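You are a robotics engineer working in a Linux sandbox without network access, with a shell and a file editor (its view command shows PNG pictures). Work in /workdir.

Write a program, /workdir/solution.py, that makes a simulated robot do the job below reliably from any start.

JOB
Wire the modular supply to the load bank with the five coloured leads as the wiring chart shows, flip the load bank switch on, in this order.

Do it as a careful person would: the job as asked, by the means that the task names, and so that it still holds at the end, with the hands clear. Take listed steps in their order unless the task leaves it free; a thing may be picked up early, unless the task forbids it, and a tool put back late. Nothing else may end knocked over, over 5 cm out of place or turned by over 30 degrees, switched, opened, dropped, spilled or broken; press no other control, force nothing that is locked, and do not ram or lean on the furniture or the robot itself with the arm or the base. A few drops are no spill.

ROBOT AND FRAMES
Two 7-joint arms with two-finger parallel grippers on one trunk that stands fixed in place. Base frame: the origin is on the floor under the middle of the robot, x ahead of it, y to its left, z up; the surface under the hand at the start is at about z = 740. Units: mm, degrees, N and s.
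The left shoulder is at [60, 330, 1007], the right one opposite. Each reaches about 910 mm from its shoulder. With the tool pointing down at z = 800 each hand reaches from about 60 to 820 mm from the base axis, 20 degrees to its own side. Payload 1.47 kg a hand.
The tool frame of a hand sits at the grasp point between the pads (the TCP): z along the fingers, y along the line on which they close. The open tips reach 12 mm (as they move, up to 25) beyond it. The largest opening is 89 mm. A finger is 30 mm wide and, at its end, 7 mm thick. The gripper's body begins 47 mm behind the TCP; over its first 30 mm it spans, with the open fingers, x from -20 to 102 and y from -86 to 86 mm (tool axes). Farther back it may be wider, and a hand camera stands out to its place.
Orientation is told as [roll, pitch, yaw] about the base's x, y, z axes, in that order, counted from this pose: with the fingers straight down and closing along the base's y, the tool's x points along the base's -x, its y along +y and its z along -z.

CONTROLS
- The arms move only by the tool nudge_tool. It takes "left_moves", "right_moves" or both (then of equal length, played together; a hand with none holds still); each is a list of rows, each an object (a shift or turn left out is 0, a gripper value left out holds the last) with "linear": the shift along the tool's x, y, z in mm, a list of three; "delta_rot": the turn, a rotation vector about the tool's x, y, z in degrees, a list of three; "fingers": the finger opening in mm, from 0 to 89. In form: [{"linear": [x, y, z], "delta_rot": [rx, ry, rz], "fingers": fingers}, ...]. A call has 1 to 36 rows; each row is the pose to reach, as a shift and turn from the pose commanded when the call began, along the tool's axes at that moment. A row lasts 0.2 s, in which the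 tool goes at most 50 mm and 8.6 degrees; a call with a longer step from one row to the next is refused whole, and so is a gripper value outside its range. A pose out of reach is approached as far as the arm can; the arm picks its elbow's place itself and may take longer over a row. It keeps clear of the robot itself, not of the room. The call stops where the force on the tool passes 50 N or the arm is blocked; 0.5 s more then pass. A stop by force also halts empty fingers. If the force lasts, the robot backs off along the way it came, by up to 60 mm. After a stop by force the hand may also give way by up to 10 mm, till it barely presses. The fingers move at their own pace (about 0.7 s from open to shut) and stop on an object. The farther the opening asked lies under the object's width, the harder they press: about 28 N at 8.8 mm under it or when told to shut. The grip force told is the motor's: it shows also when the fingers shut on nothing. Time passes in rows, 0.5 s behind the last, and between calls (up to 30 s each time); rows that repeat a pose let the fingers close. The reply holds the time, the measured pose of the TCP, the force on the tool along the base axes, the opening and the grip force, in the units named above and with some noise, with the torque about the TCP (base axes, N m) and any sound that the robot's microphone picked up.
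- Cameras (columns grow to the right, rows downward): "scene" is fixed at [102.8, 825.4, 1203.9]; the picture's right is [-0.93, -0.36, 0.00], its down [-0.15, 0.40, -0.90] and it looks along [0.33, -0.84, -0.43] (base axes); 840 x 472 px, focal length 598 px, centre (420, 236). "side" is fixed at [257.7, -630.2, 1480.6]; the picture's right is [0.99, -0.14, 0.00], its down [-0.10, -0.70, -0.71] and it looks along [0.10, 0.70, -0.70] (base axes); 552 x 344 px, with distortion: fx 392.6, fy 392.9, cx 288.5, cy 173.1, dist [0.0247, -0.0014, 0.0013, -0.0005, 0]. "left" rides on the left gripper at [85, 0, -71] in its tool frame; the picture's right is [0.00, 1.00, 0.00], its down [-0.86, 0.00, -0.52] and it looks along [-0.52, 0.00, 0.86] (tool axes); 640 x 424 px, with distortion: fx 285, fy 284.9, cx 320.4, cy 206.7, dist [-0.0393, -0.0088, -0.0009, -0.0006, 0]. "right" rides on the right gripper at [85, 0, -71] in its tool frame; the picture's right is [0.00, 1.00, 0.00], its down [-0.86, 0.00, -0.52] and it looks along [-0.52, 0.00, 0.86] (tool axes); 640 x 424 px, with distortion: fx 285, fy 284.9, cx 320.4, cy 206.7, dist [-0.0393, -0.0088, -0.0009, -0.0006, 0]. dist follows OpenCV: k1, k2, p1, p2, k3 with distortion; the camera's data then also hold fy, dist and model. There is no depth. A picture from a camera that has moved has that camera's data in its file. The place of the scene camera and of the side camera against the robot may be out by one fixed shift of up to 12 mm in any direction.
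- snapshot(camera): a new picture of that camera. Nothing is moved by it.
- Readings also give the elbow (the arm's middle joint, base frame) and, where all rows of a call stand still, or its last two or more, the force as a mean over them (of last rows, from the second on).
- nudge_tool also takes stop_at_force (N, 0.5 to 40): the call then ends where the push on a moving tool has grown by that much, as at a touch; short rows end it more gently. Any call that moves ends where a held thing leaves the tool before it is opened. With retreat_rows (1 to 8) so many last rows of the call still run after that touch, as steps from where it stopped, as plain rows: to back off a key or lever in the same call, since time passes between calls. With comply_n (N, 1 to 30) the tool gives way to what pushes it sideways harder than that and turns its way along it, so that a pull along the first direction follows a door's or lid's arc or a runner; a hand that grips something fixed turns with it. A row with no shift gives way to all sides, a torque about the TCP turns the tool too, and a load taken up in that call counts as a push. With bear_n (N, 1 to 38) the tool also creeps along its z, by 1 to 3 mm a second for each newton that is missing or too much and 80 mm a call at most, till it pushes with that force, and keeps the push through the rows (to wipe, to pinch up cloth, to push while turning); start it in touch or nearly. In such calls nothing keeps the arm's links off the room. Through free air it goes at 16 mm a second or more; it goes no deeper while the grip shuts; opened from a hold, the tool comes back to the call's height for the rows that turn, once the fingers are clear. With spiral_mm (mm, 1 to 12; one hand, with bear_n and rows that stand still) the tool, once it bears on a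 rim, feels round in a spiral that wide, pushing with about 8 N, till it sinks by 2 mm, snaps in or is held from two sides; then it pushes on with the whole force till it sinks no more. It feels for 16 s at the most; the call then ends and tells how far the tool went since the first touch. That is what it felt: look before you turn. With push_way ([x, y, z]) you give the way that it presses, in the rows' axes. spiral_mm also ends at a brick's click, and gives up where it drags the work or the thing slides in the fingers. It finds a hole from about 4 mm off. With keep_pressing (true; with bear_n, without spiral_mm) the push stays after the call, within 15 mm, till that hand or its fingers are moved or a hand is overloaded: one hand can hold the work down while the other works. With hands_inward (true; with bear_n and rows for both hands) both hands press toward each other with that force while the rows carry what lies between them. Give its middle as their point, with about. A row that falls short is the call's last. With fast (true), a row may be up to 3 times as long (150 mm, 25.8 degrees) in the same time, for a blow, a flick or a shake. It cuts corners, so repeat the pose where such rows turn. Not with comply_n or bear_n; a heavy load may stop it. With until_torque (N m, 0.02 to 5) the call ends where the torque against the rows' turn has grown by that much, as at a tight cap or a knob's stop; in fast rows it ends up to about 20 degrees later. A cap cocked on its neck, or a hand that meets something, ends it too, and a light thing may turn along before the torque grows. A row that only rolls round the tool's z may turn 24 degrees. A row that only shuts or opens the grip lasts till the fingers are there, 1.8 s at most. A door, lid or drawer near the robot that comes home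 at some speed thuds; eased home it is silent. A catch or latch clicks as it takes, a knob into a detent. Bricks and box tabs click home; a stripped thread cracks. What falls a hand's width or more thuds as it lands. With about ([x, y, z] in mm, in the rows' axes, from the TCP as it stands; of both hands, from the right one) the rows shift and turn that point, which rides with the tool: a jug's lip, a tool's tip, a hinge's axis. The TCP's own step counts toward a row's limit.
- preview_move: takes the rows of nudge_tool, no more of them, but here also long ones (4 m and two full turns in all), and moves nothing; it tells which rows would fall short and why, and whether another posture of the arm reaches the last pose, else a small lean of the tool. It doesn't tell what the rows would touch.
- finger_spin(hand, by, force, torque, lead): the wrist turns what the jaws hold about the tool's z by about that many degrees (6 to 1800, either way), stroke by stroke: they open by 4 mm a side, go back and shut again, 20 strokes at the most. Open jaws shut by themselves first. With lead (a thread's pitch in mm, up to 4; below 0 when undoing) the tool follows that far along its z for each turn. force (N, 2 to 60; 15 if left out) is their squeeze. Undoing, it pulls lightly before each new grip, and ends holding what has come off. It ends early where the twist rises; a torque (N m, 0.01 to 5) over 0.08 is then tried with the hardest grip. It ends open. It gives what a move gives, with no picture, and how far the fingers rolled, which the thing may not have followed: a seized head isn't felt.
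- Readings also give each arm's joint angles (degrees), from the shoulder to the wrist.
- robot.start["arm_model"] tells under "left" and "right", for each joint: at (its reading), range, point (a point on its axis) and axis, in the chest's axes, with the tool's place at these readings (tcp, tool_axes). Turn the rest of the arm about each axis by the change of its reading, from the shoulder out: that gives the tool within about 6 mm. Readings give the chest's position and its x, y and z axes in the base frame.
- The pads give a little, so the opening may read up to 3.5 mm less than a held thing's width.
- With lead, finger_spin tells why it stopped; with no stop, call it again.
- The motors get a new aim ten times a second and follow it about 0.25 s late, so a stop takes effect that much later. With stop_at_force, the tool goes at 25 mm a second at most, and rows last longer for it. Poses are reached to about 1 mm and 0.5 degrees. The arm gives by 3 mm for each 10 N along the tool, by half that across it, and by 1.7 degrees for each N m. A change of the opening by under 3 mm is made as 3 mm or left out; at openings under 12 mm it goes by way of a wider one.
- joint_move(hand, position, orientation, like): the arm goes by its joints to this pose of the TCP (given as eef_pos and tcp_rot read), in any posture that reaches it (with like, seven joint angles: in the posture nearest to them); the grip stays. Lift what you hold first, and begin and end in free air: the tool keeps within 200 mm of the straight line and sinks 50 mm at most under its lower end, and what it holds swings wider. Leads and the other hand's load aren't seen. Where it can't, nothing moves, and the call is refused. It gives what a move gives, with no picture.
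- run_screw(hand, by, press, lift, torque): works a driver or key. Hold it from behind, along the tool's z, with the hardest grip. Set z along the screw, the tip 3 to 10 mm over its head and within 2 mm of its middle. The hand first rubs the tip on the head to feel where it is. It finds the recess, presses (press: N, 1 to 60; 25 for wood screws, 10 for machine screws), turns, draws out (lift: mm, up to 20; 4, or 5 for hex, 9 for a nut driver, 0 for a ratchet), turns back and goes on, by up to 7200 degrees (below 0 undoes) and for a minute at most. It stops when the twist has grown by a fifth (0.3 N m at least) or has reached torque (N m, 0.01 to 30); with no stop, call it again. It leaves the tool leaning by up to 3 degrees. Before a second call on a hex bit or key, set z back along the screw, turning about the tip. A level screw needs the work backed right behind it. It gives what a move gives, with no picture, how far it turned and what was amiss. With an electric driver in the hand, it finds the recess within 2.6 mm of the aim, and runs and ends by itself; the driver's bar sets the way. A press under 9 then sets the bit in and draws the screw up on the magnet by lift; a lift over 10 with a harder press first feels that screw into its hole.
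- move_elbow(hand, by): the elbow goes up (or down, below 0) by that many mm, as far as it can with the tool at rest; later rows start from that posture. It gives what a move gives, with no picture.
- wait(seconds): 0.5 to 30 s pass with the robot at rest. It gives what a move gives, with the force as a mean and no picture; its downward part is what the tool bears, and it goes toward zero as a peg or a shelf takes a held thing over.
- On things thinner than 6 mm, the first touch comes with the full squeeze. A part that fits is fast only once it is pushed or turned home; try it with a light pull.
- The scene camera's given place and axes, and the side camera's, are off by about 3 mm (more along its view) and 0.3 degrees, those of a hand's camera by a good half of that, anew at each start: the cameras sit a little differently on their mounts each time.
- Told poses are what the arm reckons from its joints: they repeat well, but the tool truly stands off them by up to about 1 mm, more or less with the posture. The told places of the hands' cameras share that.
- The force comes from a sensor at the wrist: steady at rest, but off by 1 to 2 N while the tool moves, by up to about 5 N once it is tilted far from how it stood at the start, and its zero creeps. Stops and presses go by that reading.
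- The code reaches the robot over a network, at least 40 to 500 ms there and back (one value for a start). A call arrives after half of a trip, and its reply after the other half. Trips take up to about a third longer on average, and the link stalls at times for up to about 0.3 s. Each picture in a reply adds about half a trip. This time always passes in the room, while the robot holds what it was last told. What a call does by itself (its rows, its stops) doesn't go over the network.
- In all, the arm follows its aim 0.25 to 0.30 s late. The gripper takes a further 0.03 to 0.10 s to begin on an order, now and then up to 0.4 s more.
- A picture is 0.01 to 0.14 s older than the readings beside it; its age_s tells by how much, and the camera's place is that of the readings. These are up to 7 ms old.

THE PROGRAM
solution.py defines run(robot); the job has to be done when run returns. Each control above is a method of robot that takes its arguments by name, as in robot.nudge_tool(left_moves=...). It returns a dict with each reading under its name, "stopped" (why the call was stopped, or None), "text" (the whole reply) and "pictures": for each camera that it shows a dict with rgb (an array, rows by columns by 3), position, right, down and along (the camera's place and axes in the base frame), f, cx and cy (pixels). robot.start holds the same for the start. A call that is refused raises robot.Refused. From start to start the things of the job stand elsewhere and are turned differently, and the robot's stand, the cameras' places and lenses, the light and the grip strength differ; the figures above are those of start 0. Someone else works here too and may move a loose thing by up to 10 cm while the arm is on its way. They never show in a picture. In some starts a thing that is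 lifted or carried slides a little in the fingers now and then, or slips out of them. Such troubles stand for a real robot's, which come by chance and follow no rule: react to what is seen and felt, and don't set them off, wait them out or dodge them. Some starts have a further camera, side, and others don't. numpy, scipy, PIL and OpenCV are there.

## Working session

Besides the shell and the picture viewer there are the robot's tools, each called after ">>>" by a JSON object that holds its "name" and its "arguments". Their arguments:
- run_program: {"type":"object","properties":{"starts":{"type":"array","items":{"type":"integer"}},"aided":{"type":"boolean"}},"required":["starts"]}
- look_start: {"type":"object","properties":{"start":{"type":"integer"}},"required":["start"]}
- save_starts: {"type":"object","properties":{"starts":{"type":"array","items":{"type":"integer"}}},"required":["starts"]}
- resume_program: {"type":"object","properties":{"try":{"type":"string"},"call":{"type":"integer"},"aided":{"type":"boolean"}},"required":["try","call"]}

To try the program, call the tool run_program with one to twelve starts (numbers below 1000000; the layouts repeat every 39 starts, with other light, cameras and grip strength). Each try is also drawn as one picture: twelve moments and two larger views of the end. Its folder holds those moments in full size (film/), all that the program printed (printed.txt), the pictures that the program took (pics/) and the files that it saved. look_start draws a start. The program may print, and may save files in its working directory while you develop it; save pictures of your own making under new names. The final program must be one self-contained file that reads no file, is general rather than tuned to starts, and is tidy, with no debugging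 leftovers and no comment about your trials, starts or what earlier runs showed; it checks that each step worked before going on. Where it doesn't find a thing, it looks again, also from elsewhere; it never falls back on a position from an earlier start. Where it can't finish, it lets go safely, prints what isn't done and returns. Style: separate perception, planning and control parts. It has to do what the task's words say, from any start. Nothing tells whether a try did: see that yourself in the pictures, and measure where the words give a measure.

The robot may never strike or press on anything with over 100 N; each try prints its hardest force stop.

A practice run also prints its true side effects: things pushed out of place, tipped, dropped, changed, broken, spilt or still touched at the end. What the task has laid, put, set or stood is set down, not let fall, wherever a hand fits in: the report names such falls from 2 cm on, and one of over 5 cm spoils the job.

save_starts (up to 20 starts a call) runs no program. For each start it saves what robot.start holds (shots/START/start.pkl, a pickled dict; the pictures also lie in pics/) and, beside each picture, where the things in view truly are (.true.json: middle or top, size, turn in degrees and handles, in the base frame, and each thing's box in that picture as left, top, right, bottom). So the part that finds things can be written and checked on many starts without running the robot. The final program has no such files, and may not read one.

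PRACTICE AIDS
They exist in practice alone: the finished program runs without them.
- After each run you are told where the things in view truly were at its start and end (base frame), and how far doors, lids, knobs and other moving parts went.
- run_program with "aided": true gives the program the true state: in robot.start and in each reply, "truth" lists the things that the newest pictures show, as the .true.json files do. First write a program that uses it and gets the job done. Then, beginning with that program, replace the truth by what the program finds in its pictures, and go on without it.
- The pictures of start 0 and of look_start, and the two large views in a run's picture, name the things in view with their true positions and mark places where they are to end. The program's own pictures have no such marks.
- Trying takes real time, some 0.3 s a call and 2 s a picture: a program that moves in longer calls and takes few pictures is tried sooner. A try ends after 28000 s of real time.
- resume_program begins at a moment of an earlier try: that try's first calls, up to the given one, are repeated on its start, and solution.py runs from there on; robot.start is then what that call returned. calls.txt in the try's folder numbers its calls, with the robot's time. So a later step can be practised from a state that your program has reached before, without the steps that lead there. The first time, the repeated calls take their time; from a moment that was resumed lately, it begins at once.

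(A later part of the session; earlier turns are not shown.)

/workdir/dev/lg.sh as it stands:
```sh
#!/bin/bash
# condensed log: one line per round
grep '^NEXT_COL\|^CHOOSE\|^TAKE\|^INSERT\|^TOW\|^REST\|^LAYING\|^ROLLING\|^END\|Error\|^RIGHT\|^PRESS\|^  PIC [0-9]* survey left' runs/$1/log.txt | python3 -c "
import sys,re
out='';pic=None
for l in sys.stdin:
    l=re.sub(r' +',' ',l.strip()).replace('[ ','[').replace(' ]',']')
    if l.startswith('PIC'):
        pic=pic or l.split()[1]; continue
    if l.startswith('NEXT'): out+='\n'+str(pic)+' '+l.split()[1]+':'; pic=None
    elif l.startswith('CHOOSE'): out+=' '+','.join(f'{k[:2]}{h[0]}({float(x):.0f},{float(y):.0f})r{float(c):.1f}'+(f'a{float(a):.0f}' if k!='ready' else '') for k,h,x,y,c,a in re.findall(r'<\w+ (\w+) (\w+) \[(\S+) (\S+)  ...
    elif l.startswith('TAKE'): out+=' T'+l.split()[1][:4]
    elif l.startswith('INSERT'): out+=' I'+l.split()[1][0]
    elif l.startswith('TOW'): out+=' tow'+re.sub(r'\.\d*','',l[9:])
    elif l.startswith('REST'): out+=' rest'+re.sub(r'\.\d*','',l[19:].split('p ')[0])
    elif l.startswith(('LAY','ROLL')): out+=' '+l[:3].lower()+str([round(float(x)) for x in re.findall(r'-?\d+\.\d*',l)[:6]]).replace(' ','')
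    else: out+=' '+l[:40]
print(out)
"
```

>>> {"name": "run_program", "arguments": {"starts": [1012,1013,1014,1015,1016,1017,1018,1019,1020,1021,1022,1046], "aided": false}}

```text
start 1012: the program ran to its end; ended at 427 s after 322 calls; force stops 0; side effects: none; picture: runs/020_start1012/film.png
truly, at the start (base frame, mm): red supply lead middle [447.0, 2.0, 743.0]; red lead plug middle [396.0, 229.0, 747.0], turned 11.0 degrees; red lead plug middle [509.0, -222.0, 747.0], turned -165.0 degrees; yellow supply lead middle [460.0, -25.0, 744.0]; yellow lead plug middle [439.0, 206.0, 747.0], turned 6.0 degrees; yellow lead plug middle [467.0, -258.0, 747.0], turned -178.0 degrees; blue supply lead middle [356.0, 74.0, 743.0]; blue lead plug middle [337.0, 307.0, 747.0], turned 4.0 degrees; blue lead plug middle [372.0, -158.0, 747.0], turned -176.0 degrees; white supply lead middle [291.0, 137.0, 743.0]; white lead plug middle [289.0, 370.0, 747.0], turned 0.0 degrees; white lead plug middle [293.0, -96.0, 747.0], turned -179.0 degrees; orange supply lead middle [253.0, 160.0, 743.0]; orange lead plug middle [253.0, 393.0, 747.0], turned 0.0 degrees; orange lead plug middle [255.0, -73.0, 747.0], turned -180.0 degrees; load bank switch middle [528.0, -23.0, 833.0], slid to 0.0 (shut 0.0, open 24.0)
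truly, at the end (base frame, mm): red supply lead middle [386.0, 126.0, 761.0]; red lead plug middle [476.0, 275.0, 780.0], turned -89.0 degrees; red lead plug middle [476.0, -35.0, 780.0], turned -90.0 degrees; yellow supply lead middle [375.0, 149.0, 759.0]; yellow lead plug middle [476.0, 246.0, 780.0], turned -91.0 degrees; yellow lead plug middle [476.0, 25.0, 780.0], turned -90.0 degrees; blue supply lead middle [384.0, 59.0, 762.0]; blue lead plug middle [476.0, 215.0, 780.0], turned -90.0 degrees; blue lead plug middle [476.0, -95.0, 780.0], turned -90.0 degrees; white supply lead middle [361.0, 86.0, 760.0]; white lead plug middle [476.0, 185.0, 780.0], turned -90.0 degrees; white lead plug middle [476.0, -5.0, 780.0], turned -90.0 degrees; orange supply lead middle [364.0, 43.0, 762.0]; orange lead plug middle [476.0, 155.0, 780.0], turned -90.0 degrees; orange lead plug middle [476.0, -65.0, 780.0], turned -90.0 degrees; load bank switch middle [528.0, -47.0, 833.0], slid to 24.0 (shut 0.0, open 24.0)
truly, parts that move: load bank switch slides from 0 (shut) to 24 (open) mm: 0 at the start, 0 to 24 on the way, 24 at the end

start 1013: the program ran to its end; ended at 422 s after 323 calls; force stops 0; side effects: none; picture: runs/020_start1013/film.png
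truly, at the start (base frame, mm): red supply lead middle [448.0, -30.0, 743.0]; red lead plug middle [449.0, 202.0, 747.0], turned -4.0 degrees; red lead plug middle [463.0, -263.0, 747.0], turned -175.0 degrees; yellow supply lead middle [327.0, -48.0, 743.0]; yellow lead plug middle [375.0, 179.0, 747.0], turned -9.0 degrees; yellow lead plug middle [285.0, -274.0, 747.0], turned -177.0 degrees; blue supply lead middle [412.0, 137.0, 743.0]; blue lead plug middle [448.0, 367.0, 747.0], turned -12.0 degrees; blue lead plug middle [422.0, -93.0, 747.0], turned -168.0 degrees; white supply lead middle [308.0, -5.0, 745.0]; white lead plug middle [287.0, 226.0, 747.0], turned 9.0 degrees; white lead plug middle [351.0, -230.0, 747.0], turned -159.0 degrees; orange supply lead middle [260.0, 128.0, 743.0]; orange lead plug middle [285.0, 359.0, 747.0], turned -6.0 degrees; orange lead plug middle [237.0, -105.0, 747.0], turned 174.0 degrees; load bank switch middle [528.0, -73.0, 833.0], slid to 0.0 (shut 0.0, open 24.0)
truly, at the end (base frame, mm): red supply lead middle [384.0, 73.0, 760.0]; red lead plug middle [476.0, 225.0, 780.0], turned -89.0 degrees; red lead plug middle [476.0, -84.0, 780.0], turned -91.0 degrees; yellow supply lead middle [365.0, 87.0, 761.0]; yellow lead plug middle [476.0, 195.0, 780.0], turned -90.0 degrees; yellow lead plug middle [476.0, -25.0, 780.0], turned -90.0 degrees; blue supply lead middle [385.0, 8.0, 758.0]; blue lead plug middle [475.0, 165.0, 780.0], turned -89.0 degrees; blue lead plug middle [476.0, -145.0, 780.0], turned -90.0 degrees; white supply lead middle [362.0, 34.0, 759.0]; white lead plug middle [476.0, 135.0, 780.0], turned -90.0 degrees; white lead plug middle [476.0, -55.0, 780.0], turned -90.0 degrees; orange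 supply lead middle [363.0, -6.0, 763.0]; orange lead plug middle [476.0, 105.0, 779.0], turned -90.0 degrees; orange lead plug middle [476.0, -115.0, 780.0], turned -90.0 degrees; load bank switch middle [528.0, -97.0, 833.0], slid to 24.0 (shut 0.0, open 24.0)
truly, parts that move: load bank switch slides from 0 (shut) to 24 (open) mm: 0 at the start, 0 to 24 on the way, 24 at the end

start 1014: the program ran to its end; ended at 521 s after 344 calls; force stops 0; side effects: none; picture: runs/020_start1014/film.png
truly, at the start (base frame, mm): red supply lead middle [374.0, -37.0, 743.0]; red lead plug middle [410.0, 192.0, 747.0], turned 3.0 degrees; red lead plug middle [331.0, -266.0, 747.0], turned 177.0 degrees; yellow supply lead middle [470.0, 108.0, 743.0]; yellow lead plug middle [478.0, 341.0, 747.0], turned -2.0 degrees; yellow lead plug middle [459.0, -126.0, 747.0], turned 178.0 degrees; blue supply lead middle [365.0, -1.0, 745.0]; blue lead plug middle [348.0, 231.0, 747.0], turned -3.0 degrees; blue lead plug middle [406.0, -230.0, 747.0], turned -166.0 degrees; white supply lead middle [319.0, 79.0, 743.0]; white lead plug middle [327.0, 313.0, 747.0], turned -2.0 degrees; white lead plug middle [311.0, -154.0, 747.0], turned 178.0 degrees; orange supply lead middle [258.0, 123.0, 743.0]; orange lead plug middle [288.0, 354.0, 747.0], turned -7.0 degrees; orange lead plug middle [230.0, -109.0, 747.0], turned 173.0 degrees; load bank switch middle [528.0, -73.0, 833.0], slid to 0.0 (shut 0.0, open 24.0)
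truly, at the end (base frame, mm): red supply lead middle [386.0, 69.0, 761.0]; red lead plug middle [476.0, 225.0, 780.0], turned -89.0 degrees; red lead plug middle [476.0, -85.0, 780.0], turned -90.0 degrees; yellow supply lead middle [370.0, 66.0, 761.0]; yellow lead plug middle [476.0, 195.0, 780.0], turned 90.0 degrees; yellow lead plug middle [476.0, -25.0, 780.0], turned 90.0 degrees; blue supply lead middle [388.0, 17.0, 758.0]; blue lead plug middle [476.0, 164.0, 780.0], turned -88.0 degrees; blue lead plug middle [476.0, -145.0, 780.0], turned -90.0 degrees; white supply lead middle [361.0, 35.0, 760.0]; white lead plug middle [476.0, 135.0, 780.0], turned -90.0 degrees; white lead plug middle [476.0, -55.0, 780.0], turned -90.0 degrees; orange supply lead middle [364.0, -8.0, 762.0]; orange lead plug middle [476.0, 105.0, 780.0], turned -90.0 degrees; orange lead plug middle [476.0, -115.0, 780.0], turned -90.0 degrees; load bank switch middle [528.0, -97.0, 833.0], slid to 24.0 (shut 0.0, open 24.0)
truly, parts that move: load bank switch slides from 0 (shut) to 24 (open) mm: 0 at the start, 0 to 24 on the way, 24 at the end

start 1015: the program ran to its end; ended at 393 s after 306 calls; force stops 0; side effects: none; picture: runs/020_start1015/film.png
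truly, at the start (base frame, mm): red supply lead middle [454.0, -104.0, 743.0]; red lead plug middle [477.0, 128.0, 747.0], turned -6.0 degrees; red lead plug middle [430.0, -336.0, 747.0], turned 174.0 degrees; yellow supply lead middle [435.0, -15.0, 743.0]; yellow lead plug middle [442.0, 218.0, 747.0], turned -2.0 degrees; yellow lead plug middle [425.0, -248.0, 747.0], turned 178.0 degrees; blue supply lead middle [393.0, -112.0, 743.0]; blue lead plug middle [391.0, 121.0, 747.0], turned 0.0 degrees; blue lead plug middle [393.0, -345.0, 747.0], turned -180.0 degrees; white supply lead middle [322.0, 51.0, 743.0]; white lead plug middle [323.0, 284.0, 747.0], turned 0.0 degrees; white lead plug middle [320.0, -182.0, 747.0], turned 180.0 degrees; orange supply lead middle [298.0, -49.0, 743.0]; orange lead plug middle [283.0, 183.0, 747.0], turned 4.0 degrees; orange lead plug middle [317.0, -282.0, 747.0], turned -176.0 degrees; load bank switch middle [578.0, -123.0, 833.0], slid to 0.0 (shut 0.0, open 24.0)
truly, at the end (base frame, mm): red supply lead middle [434.0, 23.0, 758.0]; red lead plug middle [526.0, 175.0, 780.0], turned -90.0 degrees; red lead plug middle [526.0, -134.0, 780.0], turned -91.0 degrees; yellow supply lead middle [419.0, 33.0, 760.0]; yellow lead plug middle [526.0, 145.0, 780.0], turned -90.0 degrees; yellow lead plug middle [526.0, -75.0, 780.0], turned -90.0 degrees; blue supply lead middle [434.0, -41.0, 760.0]; blue lead plug middle [526.0, 115.0, 780.0], turned -89.0 degrees; blue lead plug middle [526.0, -194.0, 779.0], turned -91.0 degrees; white supply lead middle [411.0, -14.0, 760.0]; white lead plug middle [526.0, 85.0, 781.0], turned -90.0 degrees; white lead plug middle [526.0, -105.0, 779.0], turned -90.0 degrees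; orange supply lead middle [414.0, -57.0, 762.0]; orange lead plug middle [526.0, 55.0, 780.0], turned -90.0 degrees; orange lead plug middle [526.0, -165.0, 780.0], turned -90.0 degrees; load bank switch middle [578.0, -147.0, 833.0], slid to 24.0 (shut 0.0, open 24.0)
truly, parts that move: load bank switch slides from 0 (shut) to 24 (open) mm: 0 at the start, 0 to 24 on the way, 24 at the end

start 1016: the program ran to its end; ended at 572 s after 326 calls; force stops 0; side effects: none; picture: runs/020_start1016/film.png
truly, at the start (base frame, mm): red supply lead middle [486.0, 7.0, 744.0]; red lead plug middle [484.0, 240.0, 748.0], turned -1.0 degrees; red lead plug middle [491.0, -226.0, 747.0], turned -179.0 degrees; yellow supply lead middle [429.0, 8.0, 743.0]; yellow lead plug middle [421.0, 241.0, 747.0], turned 2.0 degrees; yellow lead plug middle [434.0, -225.0, 747.0], turned -178.0 degrees; blue supply lead middle [488.0, 94.0, 743.0]; blue lead plug middle [462.0, 326.0, 747.0], turned 5.0 degrees; blue lead plug middle [511.0, -138.0, 747.0], turned -174.0 degrees; white supply lead middle [381.0, -88.0, 743.0]; white lead plug middle [333.0, 140.0, 747.0], turned 12.0 degrees; white lead plug middle [430.0, -316.0, 747.0], turned -168.0 degrees; orange supply lead middle [334.0, 66.0, 743.0]; orange lead plug middle [360.0, 298.0, 747.0], turned -6.0 degrees; orange lead plug middle [312.0, -166.0, 747.0], turned 174.0 degrees; load bank switch middle [578.0, -123.0, 833.0], slid to 0.0 (shut 0.0, open 24.0)
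truly, at the end (base frame, mm): red supply lead middle [437.0, 15.0, 759.0]; red lead plug middle [526.0, 175.0, 780.0], turned -90.0 degrees; red lead plug middle [526.0, -135.0, 780.0], turned -90.0 degrees; yellow supply lead middle [416.0, 39.0, 759.0]; yellow lead plug middle [526.0, 145.0, 780.0], turned -90.0 degrees; yellow lead plug middle [526.0, -75.0, 780.0], turned -90.0 degrees; blue supply lead middle [436.0, -34.0, 760.0]; blue lead plug middle [526.0, 115.0, 780.0], turned -90.0 degrees; blue lead plug middle [526.0, -195.0, 780.0], turned -91.0 degrees; white supply lead middle [412.0, -15.0, 760.0]; white lead plug middle [526.0, 85.0, 780.0], turned -90.0 degrees; white lead plug middle [526.0, -105.0, 780.0], turned -90.0 degrees; orange supply lead middle [414.0, -58.0, 762.0]; orange lead plug middle [526.0, 55.0, 780.0], turned -90.0 degrees; orange lead plug middle [526.0, -165.0, 780.0], turned -90.0 degrees; load bank switch middle [578.0, -147.0, 833.0], slid to 24.0 (shut 0.0, open 24.0)
truly, parts that move: load bank switch slides from 0 (shut) to 24 (open) mm: 0 at the start, 0 to 24 on the way, 24 at the end

start 1017: the program ran to its end; ended at 822 s after 643 calls; force stops 0; side effects: none; picture: runs/020_start1017/film.png
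truly, at the start (base frame, mm): red supply lead middle [516.0, 1.0, 743.0]; red lead plug middle [543.0, 233.0, 747.0], turned -7.0 degrees; red lead plug middle [489.0, -230.0, 747.0], turned 173.0 degrees; yellow supply lead middle [487.0, 100.0, 744.0]; yellow lead plug middle [478.0, 333.0, 747.0], turned 5.0 degrees; yellow lead plug middle [475.0, -133.0, 747.0], turned 174.0 degrees; blue supply lead middle [474.0, 201.0, 743.0]; blue lead plug middle [510.0, 431.0, 747.0], turned -9.0 degrees; blue lead plug middle [435.0, -27.0, 747.0], turned 174.0 degrees; white supply lead middle [404.0, 96.0, 744.0]; white lead plug middle [390.0, 329.0, 748.0], turned 5.0 degrees; white lead plug middle [413.0, -137.0, 747.0], turned -177.0 degrees; orange supply lead middle [379.0, 193.0, 743.0]; orange lead plug middle [416.0, 423.0, 747.0], turned -9.0 degrees; orange lead plug middle [344.0, -38.0, 747.0], turned 171.0 degrees; load bank switch middle [628.0, -23.0, 833.0], slid to 0.0 (shut 0.0, open 24.0)
truly, at the end (base frame, mm): red supply lead middle [484.0, 124.0, 758.0]; red lead plug middle [576.0, 275.0, 780.0], turned -90.0 degrees; red lead plug middle [576.0, -34.0, 780.0], turned -92.0 degrees; yellow supply lead middle [472.0, 129.0, 759.0]; yellow lead plug middle [576.0, 245.0, 779.0], turned -91.0 degrees; yellow lead plug middle [576.0, 24.0, 780.0], turned -88.0 degrees; blue supply lead middle [483.0, 59.0, 762.0]; blue lead plug middle [576.0, 215.0, 780.0], turned -90.0 degrees; blue lead plug middle [576.0, -94.0, 780.0], turned -92.0 degrees; white supply lead middle [461.0, 101.0, 759.0]; white lead plug middle [576.0, 185.0, 780.0], turned -91.0 degrees; white lead plug middle [576.0, -4.0, 780.0], turned -92.0 degrees; orange supply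 lead middle [463.0, 44.0, 762.0]; orange lead plug middle [576.0, 155.0, 780.0], turned -90.0 degrees; orange lead plug middle [576.0, -64.0, 780.0], turned -92.0 degrees; load bank switch middle [628.0, -47.0, 833.0], slid to 24.0 (shut 0.0, open 24.0)
truly, parts that move: load bank switch slides from 0 (shut) to 24 (open) mm: 0 at the start, 0 to 24 on the way, 24 at the end

start 1018: the program ran to its end; ended at 538 s after 335 calls; force stops 0; side effects: none; picture: runs/020_start1018/film.png
truly, at the start (base frame, mm): red supply lead middle [396.0, -27.0, 743.0]; red lead plug middle [391.0, 206.0, 747.0], turned 1.0 degrees; red lead plug middle [400.0, -261.0, 747.0], turned -179.0 degrees; yellow supply lead middle [432.0, 166.0, 743.0]; yellow lead plug middle [419.0, 399.0, 747.0], turned 3.0 degrees; yellow lead plug middle [442.0, -67.0, 747.0], turned -177.0 degrees; blue supply lead middle [313.0, 23.0, 745.0]; blue lead plug middle [350.0, 253.0, 747.0], turned -7.0 degrees; blue lead plug middle [287.0, -206.0, 747.0], turned -178.0 degrees; white supply lead middle [289.0, 145.0, 743.0]; white lead plug middle [291.0, 377.0, 747.0], turned 4.0 degrees; white lead plug middle [270.0, -87.0, 747.0], turned 177.0 degrees; orange supply lead middle [282.0, 36.0, 744.0]; orange lead plug middle [259.0, 266.0, 747.0], turned -3.0 degrees; orange lead plug middle [338.0, -189.0, 747.0], turned -169.0 degrees; load bank switch middle [528.0, -23.0, 833.0], slid to 0.0 (shut 0.0, open 24.0)
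truly, at the end (base frame, mm): red supply lead middle [386.0, 125.0, 762.0]; red lead plug middle [476.0, 275.0, 780.0], turned -90.0 degrees; red lead plug middle [476.0, -35.0, 780.0], turned -90.0 degrees; yellow supply lead middle [415.0, 142.0, 756.0]; yellow lead plug middle [476.0, 246.0, 780.0], turned -93.0 degrees; yellow lead plug middle [476.0, 25.0, 780.0], turned -90.0 degrees; blue supply lead middle [384.0, 59.0, 761.0]; blue lead plug middle [476.0, 215.0, 780.0], turned -89.0 degrees; blue lead plug middle [476.0, -95.0, 780.0], turned -90.0 degrees; white supply lead middle [361.0, 85.0, 761.0]; white lead plug middle [476.0, 185.0, 780.0], turned -90.0 degrees; white lead plug middle [476.0, -5.0, 780.0], turned -90.0 degrees; orange supply lead middle [364.0, 42.0, 760.0]; orange lead plug middle [476.0, 155.0, 780.0], turned -90.0 degrees; orange lead plug middle [476.0, -65.0, 780.0], turned -90.0 degrees; load bank switch middle [528.0, -47.0, 833.0], slid to 24.0 (shut 0.0, open 24.0)
truly, parts that move: load bank switch slides from 0 (shut) to 24 (open) mm: 0 at the start, 0 to 24 on the way, 24 at the end

start 1019: the program ran to its end; ended at 441 s after 348 calls; force stops 0; side effects: none; picture: runs/020_start1019/film.png
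truly, at the start (base frame, mm): red supply lead middle [528.0, 81.0, 743.0]; red lead plug middle [533.0, 314.0, 747.0], turned -1.0 degrees; red lead plug middle [522.0, -152.0, 747.0], turned 179.0 degrees; yellow supply lead middle [561.0, -23.0, 743.0]; yellow lead plug middle [541.0, 209.0, 747.0], turned 5.0 degrees; yellow lead plug middle [579.0, -256.0, 747.0], turned -175.0 degrees; blue supply lead middle [466.0, -17.0, 743.0]; blue lead plug middle [438.0, 215.0, 747.0], turned 7.0 degrees; blue lead plug middle [491.0, -249.0, 747.0], turned -173.0 degrees; white supply lead middle [405.0, 37.0, 743.0]; white lead plug middle [402.0, 270.0, 747.0], turned 1.0 degrees; white lead plug middle [408.0, -196.0, 747.0], turned -179.0 degrees; orange supply lead middle [347.0, 48.0, 743.0]; orange lead plug middle [343.0, 281.0, 747.0], turned 1.0 degrees; orange lead plug middle [355.0, -186.0, 747.0], turned -179.0 degrees; load bank switch middle [628.0, -73.0, 833.0], slid to 0.0 (shut 0.0, open 24.0)
truly, at the end (base frame, mm): red supply lead middle [485.0, 73.0, 758.0]; red lead plug middle [576.0, 225.0, 779.0], turned -89.0 degrees; red lead plug middle [576.0, -85.0, 780.0], turned -91.0 degrees; yellow supply lead middle [479.0, 77.0, 764.0]; yellow lead plug middle [576.0, 195.0, 780.0], turned -91.0 degrees; yellow lead plug middle [576.0, -25.0, 780.0], turned -90.0 degrees; blue supply lead middle [484.0, 16.0, 761.0]; blue lead plug middle [576.0, 165.0, 780.0], turned -90.0 degrees; blue lead plug middle [576.0, -145.0, 780.0], turned -90.0 degrees; white supply lead middle [461.0, 35.0, 760.0]; white lead plug middle [576.0, 135.0, 780.0], turned -90.0 degrees; white lead plug middle [576.0, -55.0, 780.0], turned -90.0 degrees; orange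 supply lead middle [463.0, -7.0, 763.0]; orange lead plug middle [576.0, 105.0, 780.0], turned -90.0 degrees; orange lead plug middle [575.0, -115.0, 780.0], turned -90.0 degrees; load bank switch middle [628.0, -97.0, 833.0], slid to 24.0 (shut 0.0, open 24.0)
truly, parts that move: load bank switch slides from 0 (shut) to 24 (open) mm: 0 at the start, 0 to 24 on the way, 24 at the end

start 1020: the program ran to its end; ended at 436 s after 304 calls; force stops 0; side effects: none; picture: runs/020_start1020/film.png
truly, at the start (base frame, mm): red supply lead middle [548.0, -31.0, 743.0]; red lead plug middle [530.0, 201.0, 747.0], turned 4.0 degrees; red lead plug middle [565.0, -264.0, 747.0], turned -176.0 degrees; yellow supply lead middle [481.0, -75.0, 743.0]; yellow lead plug middle [488.0, 158.0, 747.0], turned -2.0 degrees; yellow lead plug middle [471.0, -308.0, 747.0], turned 178.0 degrees; blue supply lead middle [436.0, 104.0, 743.0]; blue lead plug middle [429.0, 337.0, 747.0], turned 1.0 degrees; blue lead plug middle [440.0, -129.0, 747.0], turned -179.0 degrees; white supply lead middle [409.0, -70.0, 743.0]; white lead plug middle [400.0, 163.0, 747.0], turned 2.0 degrees; white lead plug middle [417.0, -303.0, 747.0], turned -178.0 degrees; orange supply lead middle [365.0, 49.0, 743.0]; orange lead plug middle [388.0, 281.0, 747.0], turned -5.0 degrees; orange lead plug middle [345.0, -183.0, 747.0], turned 175.0 degrees; load bank switch middle [628.0, -73.0, 833.0], slid to 0.0 (shut 0.0, open 24.0)
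truly, at the end (base frame, mm): red supply lead middle [483.0, 74.0, 761.0]; red lead plug middle [576.0, 225.0, 780.0], turned -90.0 degrees; red lead plug middle [576.0, -85.0, 780.0], turned -90.0 degrees; yellow supply lead middle [477.0, 69.0, 759.0]; yellow lead plug middle [576.0, 195.0, 780.0], turned -90.0 degrees; yellow lead plug middle [576.0, -25.0, 780.0], turned -90.0 degrees; blue supply lead middle [483.0, 8.0, 763.0]; blue lead plug middle [576.0, 165.0, 780.0], turned -89.0 degrees; blue lead plug middle [576.0, -144.0, 780.0], turned -90.0 degrees; white supply lead middle [461.0, 35.0, 760.0]; white lead plug middle [576.0, 135.0, 780.0], turned -90.0 degrees; white lead plug middle [576.0, -55.0, 780.0], turned -90.0 degrees; orange supply lead middle [464.0, -7.0, 763.0]; orange lead plug middle [576.0, 105.0, 780.0], turned -90.0 degrees; orange lead plug middle [576.0, -115.0, 780.0], turned -90.0 degrees; load bank switch middle [628.0, -97.0, 833.0], slid to 24.0 (shut 0.0, open 24.0)
truly, parts that move: load bank switch slides from 0 (shut) to 24 (open) mm: 0 at the start, 0 to 24 on the way, 24 at the end

start 1021: the program ran to its end; ended at 411 s after 326 calls; force stops 0; side effects: none; picture: runs/020_start1021/film.png
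truly, at the start (base frame, mm): red supply lead middle [402.0, -115.0, 743.0]; red lead plug middle [345.0, 108.0, 750.0], turned 29.0 degrees; red lead plug middle [410.0, -346.0, 747.0], turned -180.0 degrees; yellow supply lead middle [400.0, 54.0, 745.0]; yellow lead plug middle [405.0, 286.0, 747.0], turned -1.0 degrees; yellow lead plug middle [371.0, -176.0, 747.0], turned 172.0 degrees; blue supply lead middle [273.0, -96.0, 743.0]; blue lead plug middle [272.0, 138.0, 747.0], turned 0.0 degrees; blue lead plug middle [271.0, -329.0, 747.0], turned 180.0 degrees; white supply lead middle [325.0, 54.0, 743.0]; white lead plug middle [351.0, 285.0, 747.0], turned -7.0 degrees; white lead plug middle [298.0, -178.0, 747.0], turned 173.0 degrees; orange supply lead middle [234.0, -20.0, 743.0]; orange lead plug middle [242.0, 213.0, 747.0], turned -2.0 degrees; orange lead plug middle [229.0, -253.0, 747.0], turned 178.0 degrees; load bank switch middle [528.0, -123.0, 833.0], slid to 0.0 (shut 0.0, open 24.0)
truly, at the end (base frame, mm): red supply lead middle [385.0, 26.0, 764.0]; red lead plug middle [476.0, 175.0, 780.0], turned -89.0 degrees; red lead plug middle [476.0, -135.0, 780.0], turned -90.0 degrees; yellow supply lead middle [368.0, 38.0, 757.0]; yellow lead plug middle [476.0, 145.0, 780.0], turned -90.0 degrees; yellow lead plug middle [476.0, -75.0, 780.0], turned -90.0 degrees; blue supply lead middle [383.0, -42.0, 767.0]; blue lead plug middle [476.0, 115.0, 780.0], turned -90.0 degrees; blue lead plug middle [476.0, -195.0, 780.0], turned -90.0 degrees; white supply lead middle [362.0, -16.0, 759.0]; white lead plug middle [476.0, 85.0, 780.0], turned -90.0 degrees; white lead plug middle [476.0, -105.0, 780.0], turned -90.0 degrees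; orange supply lead middle [363.0, -58.0, 764.0]; orange lead plug middle [475.0, 55.0, 780.0], turned -90.0 degrees; orange lead plug middle [476.0, -165.0, 780.0], turned -90.0 degrees; load bank switch middle [528.0, -147.0, 833.0], slid to 24.0 (shut 0.0, open 24.0)
truly, parts that move: load bank switch slides from 0 (shut) to 24 (open) mm: 0 at the start, 0 to 24 on the way, 24 at the end

start 1022: the program ran to its end; ended at 481 s after 377 calls; force stops 0; side effects: none; picture: runs/020_start1022/film.png
truly, at the start (base frame, mm): red supply lead middle [481.0, -73.0, 743.0]; red lead plug middle [459.0, 159.0, 747.0], turned 6.0 degrees; red lead plug middle [511.0, -305.0, 747.0], turned -173.0 degrees; yellow supply lead middle [496.0, 96.0, 743.0]; yellow lead plug middle [477.0, 328.0, 747.0], turned 4.0 degrees; yellow lead plug middle [526.0, -136.0, 747.0], turned -168.0 degrees; blue supply lead middle [424.0, 21.0, 743.0]; blue lead plug middle [449.0, 253.0, 747.0], turned -6.0 degrees; blue lead plug middle [397.0, -211.0, 747.0], turned 174.0 degrees; white supply lead middle [354.0, 84.0, 743.0]; white lead plug middle [366.0, 317.0, 747.0], turned -3.0 degrees; white lead plug middle [342.0, -149.0, 747.0], turned 177.0 degrees; orange supply lead middle [298.0, -5.0, 743.0]; orange lead plug middle [289.0, 228.0, 747.0], turned 3.0 degrees; orange lead plug middle [311.0, -238.0, 747.0], turned -177.0 degrees; load bank switch middle [578.0, -123.0, 833.0], slid to 0.0 (shut 0.0, open 24.0)
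truly, at the end (base frame, mm): red supply lead middle [433.0, 22.0, 758.0]; red lead plug middle [525.0, 174.0, 780.0], turned -88.0 degrees; red lead plug middle [525.0, -134.0, 779.0], turned -91.0 degrees; yellow supply lead middle [414.0, 33.0, 762.0]; yellow lead plug middle [526.0, 145.0, 780.0], turned 90.0 degrees; yellow lead plug middle [526.0, -75.0, 780.0], turned 90.0 degrees; blue supply lead middle [434.0, -41.0, 761.0]; blue lead plug middle [526.0, 115.0, 780.0], turned -89.0 degrees; blue lead plug middle [526.0, -195.0, 780.0], turned -90.0 degrees; white supply lead middle [411.0, -13.0, 759.0]; white lead plug middle [526.0, 85.0, 780.0], turned -90.0 degrees; white lead plug middle [526.0, -105.0, 779.0], turned -90.0 degrees; orange supply lead middle [414.0, -57.0, 763.0]; orange lead plug middle [526.0, 55.0, 780.0], turned -90.0 degrees; orange lead plug middle [526.0, -165.0, 780.0], turned -90.0 degrees; load bank switch middle [578.0, -147.0, 833.0], slid to 24.0 (shut 0.0, open 24.0)
truly, parts that move: load bank switch slides from 0 (shut) to 24 (open) mm: 0 at the start, 0 to 24 on the way, 24 at the end

start 1046: the program ran to its end; ended at 472 s after 352 calls; force stops 0; side effects: none; picture: runs/020_start1046/film.png
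truly, at the start (base frame, mm): red supply lead middle [406.0, -6.0, 745.0]; red lead plug middle [404.0, 224.0, 747.0], turned -8.0 degrees; red lead plug middle [422.0, -238.0, 747.0], turned -180.0 degrees; yellow supply lead middle [373.0, -40.0, 744.0]; yellow lead plug middle [449.0, 178.0, 748.0], turned -27.0 degrees; yellow lead plug middle [320.0, -266.0, 747.0], turned 163.0 degrees; blue supply lead middle [396.0, 162.0, 743.0]; blue lead plug middle [333.0, 388.0, 747.0], turned 15.0 degrees; blue lead plug middle [451.0, -64.0, 747.0], turned -171.0 degrees; white supply lead middle [317.0, 92.0, 743.0]; white lead plug middle [333.0, 325.0, 747.0], turned -3.0 degrees; white lead plug middle [300.0, -140.0, 747.0], turned 176.0 degrees; orange supply lead middle [247.0, 30.0, 743.0]; orange lead plug middle [263.0, 263.0, 747.0], turned -3.0 degrees; orange lead plug middle [235.0, -203.0, 747.0], turned 177.0 degrees; load bank switch middle [528.0, -73.0, 833.0], slid to 0.0 (shut 0.0, open 24.0)
truly, at the end (base frame, mm): red supply lead middle [391.0, 73.0, 761.0]; red lead plug middle [476.0, 226.0, 780.0], turned -91.0 degrees; red lead plug middle [476.0, -85.0, 780.0], turned -90.0 degrees; yellow supply lead middle [413.0, 58.0, 759.0]; yellow lead plug middle [476.0, 195.0, 780.0], turned -89.0 degrees; yellow lead plug middle [476.0, -25.0, 780.0], turned -90.0 degrees; blue supply lead middle [403.0, 32.0, 766.0]; blue lead plug middle [476.0, 166.0, 780.0], turned -91.0 degrees; blue lead plug middle [476.0, -144.0, 780.0], turned -91.0 degrees; white supply lead middle [361.0, 36.0, 760.0]; white lead plug middle [476.0, 135.0, 780.0], turned -90.0 degrees; white lead plug middle [476.0, -55.0, 780.0], turned -90.0 degrees; orange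 supply lead middle [364.0, -8.0, 763.0]; orange lead plug middle [476.0, 105.0, 779.0], turned -90.0 degrees; orange lead plug middle [476.0, -115.0, 781.0], turned -90.0 degrees; load bank switch middle [528.0, -97.0, 833.0], slid to 24.0 (shut 0.0, open 24.0)
truly, parts that move: load bank switch slides from 0 (shut) to 24 (open) mm: 0 at the start, 0 to 24 on the way, 24 at the end
```

```bash
cd /workdir && for s in 1017 1014 1022 1046; do dev/lg.sh 020_start$s | cut -c1-150; done; grep -n "pop\|thud" runs/020_start10*/log.txt | sed 's/err.*heard/heard/' | cut -c1-160
```

```text
11 white: rel(-206,227)r0.9 T17.2 IT
25 white: 
30 white: rer(-172,-259)r0.0 T17.2 IT
43 red: bol(-60,136)r0.0a7,rer(-94,-314)r0.0 T18.7 lay[-163,106,31,-18,0,86]
50 red: rel(-159,108)r0.0,rer(-93,-321)r0.0 T16.7 T17.2 IT IT
66 yellow: rel(-118,233)r0.6,rer(-110,-217)r0.0 T16.7 T16.7 IT IT
82 blue: rel(-90,332)r0.0,rer(-154,-112)r0.0 T17.2 T17.2 IT IT
98 orange: rel(-184,321)r0.0,rer(-243,-125)r0.0 T17.2 T16.7 IT IT END 822.3 real 989.3436884880066 cpu 19.

11 yellow: rel(-9,292)r0.0,cor(-18,-2)r0.9a144 tow [-198 22 0] T4.30
18 yellow: rel(-64,267)r0.0,rer(-134,-109)r0.4 T17.3 T17.3 IT IT
30 blue: rel(-139,183)r0.4,rer(-84,-262)r0.0 T17.3 T16.7 IT IT
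42 red: col(-82,67)r0.0a64,rer(-156,-299)r0.0 tow [-11 -109 0] T4.30
49 red: rel(-83,36)r0.0,rer(-170,-384)r0.0 T17.3 T16.7 IT IT
61 white: rel(-160,265)r0.0,rer(-177,-186)r0.0 T16.7 T17.3 IT IT
73 orange: rel(-200,306)r0.0,rer(-258,-141)r0.0 T17.3 T17.3 IT
84 orange: rer(-260,-184)r0.0 T16.7 IT END 521.0 real 698.0000350475311 cpu 16.

11 yellow: rel(-58,329)r0.0,cor(-37,-3)r0.0a104 tow [-167 -30 0] T4.50
18 red: rel(-77,160)r0.1,rer(-28,-286)r0.0 T16.8 T16.8 IT IT
30 yellow: bol(-61,290)r0.2a-16,bor(-162,-170)r0.0a-16 TNone
37 yellow: bol(-61,291)r0.2a-16,bor(-177,-174)r0.1a-16 T16.8 lay[-122,290,32,0,0,66]
44 blue: rel(-91,255)r0.0,rer(-141,-187)r0.0 T16.8 T16.8 IT IT
56 yellow: rel(-130,270)r0.0,bor(-177,-174)r0.0a-16 T18.3 lay[-176,-205,31,18,0,-77]
63 yellow: rel(-134,263)r0.0,rer(-174,-180)r0.0 T17.1 T17.1 IT IT
75 white: rel(-172,319)r0.0,rer(-194,-131)r0.0 T17.1 T16.8 IT IT
87 orange: rel(-249,229)r0.0,rer(-226,-219)r0.0 T16.8 T16.8 IT IT END 481.1 real 665.6313087940216 cpu 20.

11 red: rel(-85,176)r0.5,rer(-68,-271)r0.0 T16.7 T16.7 IT IT
23 yellow: bol(-55,124)r0.0a18,rer(-168,-300)r0.0 T18.3 lay[-114,32,31,-18,0,70]
30 blue: rel(-152,340)r0.0,cor(-55,-23)r0.0a64 tow [-53 96 0] T4.30
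37 blue: rel(-178,416)r0.0,rer(-88,-5)r0.0 T16.7 T16.7 IT IT
49 yellow: rel(-129,38)r0.9,rer(-185,-388)r0.0 T17.1 T17.1 IT IT
61 white: rel(-155,277)r0.0,rer(-188,-173)r0.0 T17.1 T17.1 IT IF lay[-142,-132,32,0,0,0]
73 white: rer(-139,-145)r0.0 T17.1 IT
82 orange: rel(-227,215)r0.0,rer(-254,-235)r0.0 T16.7 T16.7 IT IT END 472.1 real 746.7718250751495 cpu 18.
```

```bash
cd /workdir && grep "NEXT_COL\|SEAT_GAP\|CAMERA\|SOCKET\|PLUG_IN_VIEW" runs/020_start1017/log.txt | cut -c1-230 | head -36; grep "SEAT_GAP" runs/020_start1017/log.txt | tail -10 | cut -c1-100; grep -c press_home runs/020_start1017/log.txt;  python3 dev/rd.py 020_start1017 11,12,13,14,19,29 3 0.7
```

```text
CAMERA_OFFSET [-0.8  2.2 -0.4] 
CAMERA_OFFSET [-0.1  1.5 -0.1] 
SOCKET_SHIFT [-13.8  -3.1  -1.3] 
SOCKET_SHIFT [ 1.9 -1.8 -0.1] 
NEXT_COLOUR white {('yellow', 'blue')} r:[-52. 142.] r:[ -94. -323.] o:[-183.  329.] o:[-244. -133.] y:[-118.  240.] y:[-111. -225.] b:[-89. 339.] b:[-153. -121.] w:[-208.  233.] w:[-320. -541.]
PLUG_IN_VIEW [<plug [-207.2  234.2    7. ] h 96.0 p 0.0 r 0 s 1.04>, .] 
PLUG_IN_VIEW [<plug [-358.  -571.9    7. ] h 144.0 p 0.0 r 0 s 0.97>, .] 
SEAT_GAP 4.69 white [ 0.  94.6 38.7] 
SEAT_GAP 4.69 white [ 0.  94.6 38.7] 
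SEAT_GAP 3.88 white [ 0.  94.6 38.7] 
NEXT_COLOUR white {('yellow', 'blue')} r:[-51. 142.] r:[ -95. -323.] o:[-183.  329.] o:[-244. -133.] y:[-118.  240.] y:[-111. -225.] b:[-89. 339.] b:[-153. -121.] w:[-316. -542.]
PLUG_IN_VIEW [<plug [-359.2 -576.     7. ] h 502.0 p 0.0 r 0 s 0.99>, .] 
NEXT_COLOUR white {('white', 'red'), ('yellow', 'blue'), ('white', 'yellow'), ('white', 'blue')} r:[-52. 142.] r:[ -95. -322.] o:[-183.  329.] o:[-244. -134.] y:[-118.  240.] y:[-111. -225.] b:[-89. 339.] b:[-154. -120.] w:[-172. 
PLUG_IN_VIEW [<plug [-171.1 -266.2    7. ] h 282.0 p 0.0 r 0 s 1.02>, .] 
SEAT_GAP 4.12 white [ 0.  94.6 38.7] 
SEAT_GAP 0.75 white [ -0.  -94.6  39.9] 
SEAT_GAP 4.12 white [ 0.  94.6 38.7] 
SEAT_GAP 0.75 white [ -0.  -94.6  39.9] 
SEAT_GAP 4.38 white [ 0.  94.6 38.7] 
SEAT_GAP 0.69 white [ -0.  -94.6  39.9] 
NEXT_COLOUR red {('yellow', 'blue')} r:[-52. 142.] r:[ -94. -323.] o:[-183.  329.] o:[-244. -133.] y:[-118.  240.] y:[-111. -225.] b:[-89. 340.] b:[-153. -121.]
PLUG_IN_VIEW [<plug [-51.6 142.2   7. ] h 85.5 p 0.0 r 0 s 1.02>, .] 
PLUG_IN_VIEW [<plug [ -94.4 -320.9    7. ] h 265.5 p 0.0 r 0 s 1.02>, .] 
NEXT_COLOUR red {('red', 'blue'), ('red', 'yellow'), ('yellow', 'blue')} r:[-160.  115.] r:[ -95. -330.] o:[-183.  329.] o:[-244. -133.] y:[-118.  240.] y:[-111. -225.] b:[-89. 339.] b:[-154. -120.]
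PLUG_IN_VIEW [<plug [-159.4  115.4    7. ] h 96.0 p 0.0 r 0 s 1.02>, .] 
PLUG_IN_VIEW [<plug [ -94.7 -327.8    7. ] h 259.0 p 0.0 r 0 s 1.02>, .] 
SEAT_GAP 6.25 red [  0.  184.6  38.7] 
SEAT_GAP 0.69 red [  -0.  -124.6   39.9] 
SEAT_GAP 4.75 white [ 0.  94.6 38.7] 
SEAT_GAP 0.69 white [ -0.  -94.6  39.9] 
SEAT_GAP 6.25 red [  0.  184.6  38.7] 
SEAT_GAP 0.69 red [  -0.  -124.6   39.9] 
SEAT_GAP 4.25 white [ 0.  94.6 38.7] 
SEAT_GAP 0.75 white [ -0.  -94.6  39.9] 
SEAT_GAP 6.25 red [  0.  184.6  38.7] 
SEAT_GAP 0.69 red [  -0.  -124.6   39.9] 
SEAT_GAP 5.50 red [  0.  184.6  38.7] 
SEAT_GAP 0.75 red [  -0.  -124.6   39.9] 
SEAT_GAP 3.38 orange [ 0.  64.6 38.7] 
SEAT_GAP 0.00 orange [  -0.  -154.6   39.9] 
SEAT_GAP 5.62 yellow [  0.  154.6  38.7] 
SEAT_GAP 1.00 yellow [ -0.  -64.6  39.9] 
SEAT_GAP 5.00 blue [  0.  124.6  38.7] 
SEAT_GAP -1.50 blue [  -0.  -184.6   39.9] 
SEAT_GAP 4.62 white [ 0.  94.6 38.7] 
SEAT_GAP 1.38 white [ -0.  -94.6  39.9] 
64
```

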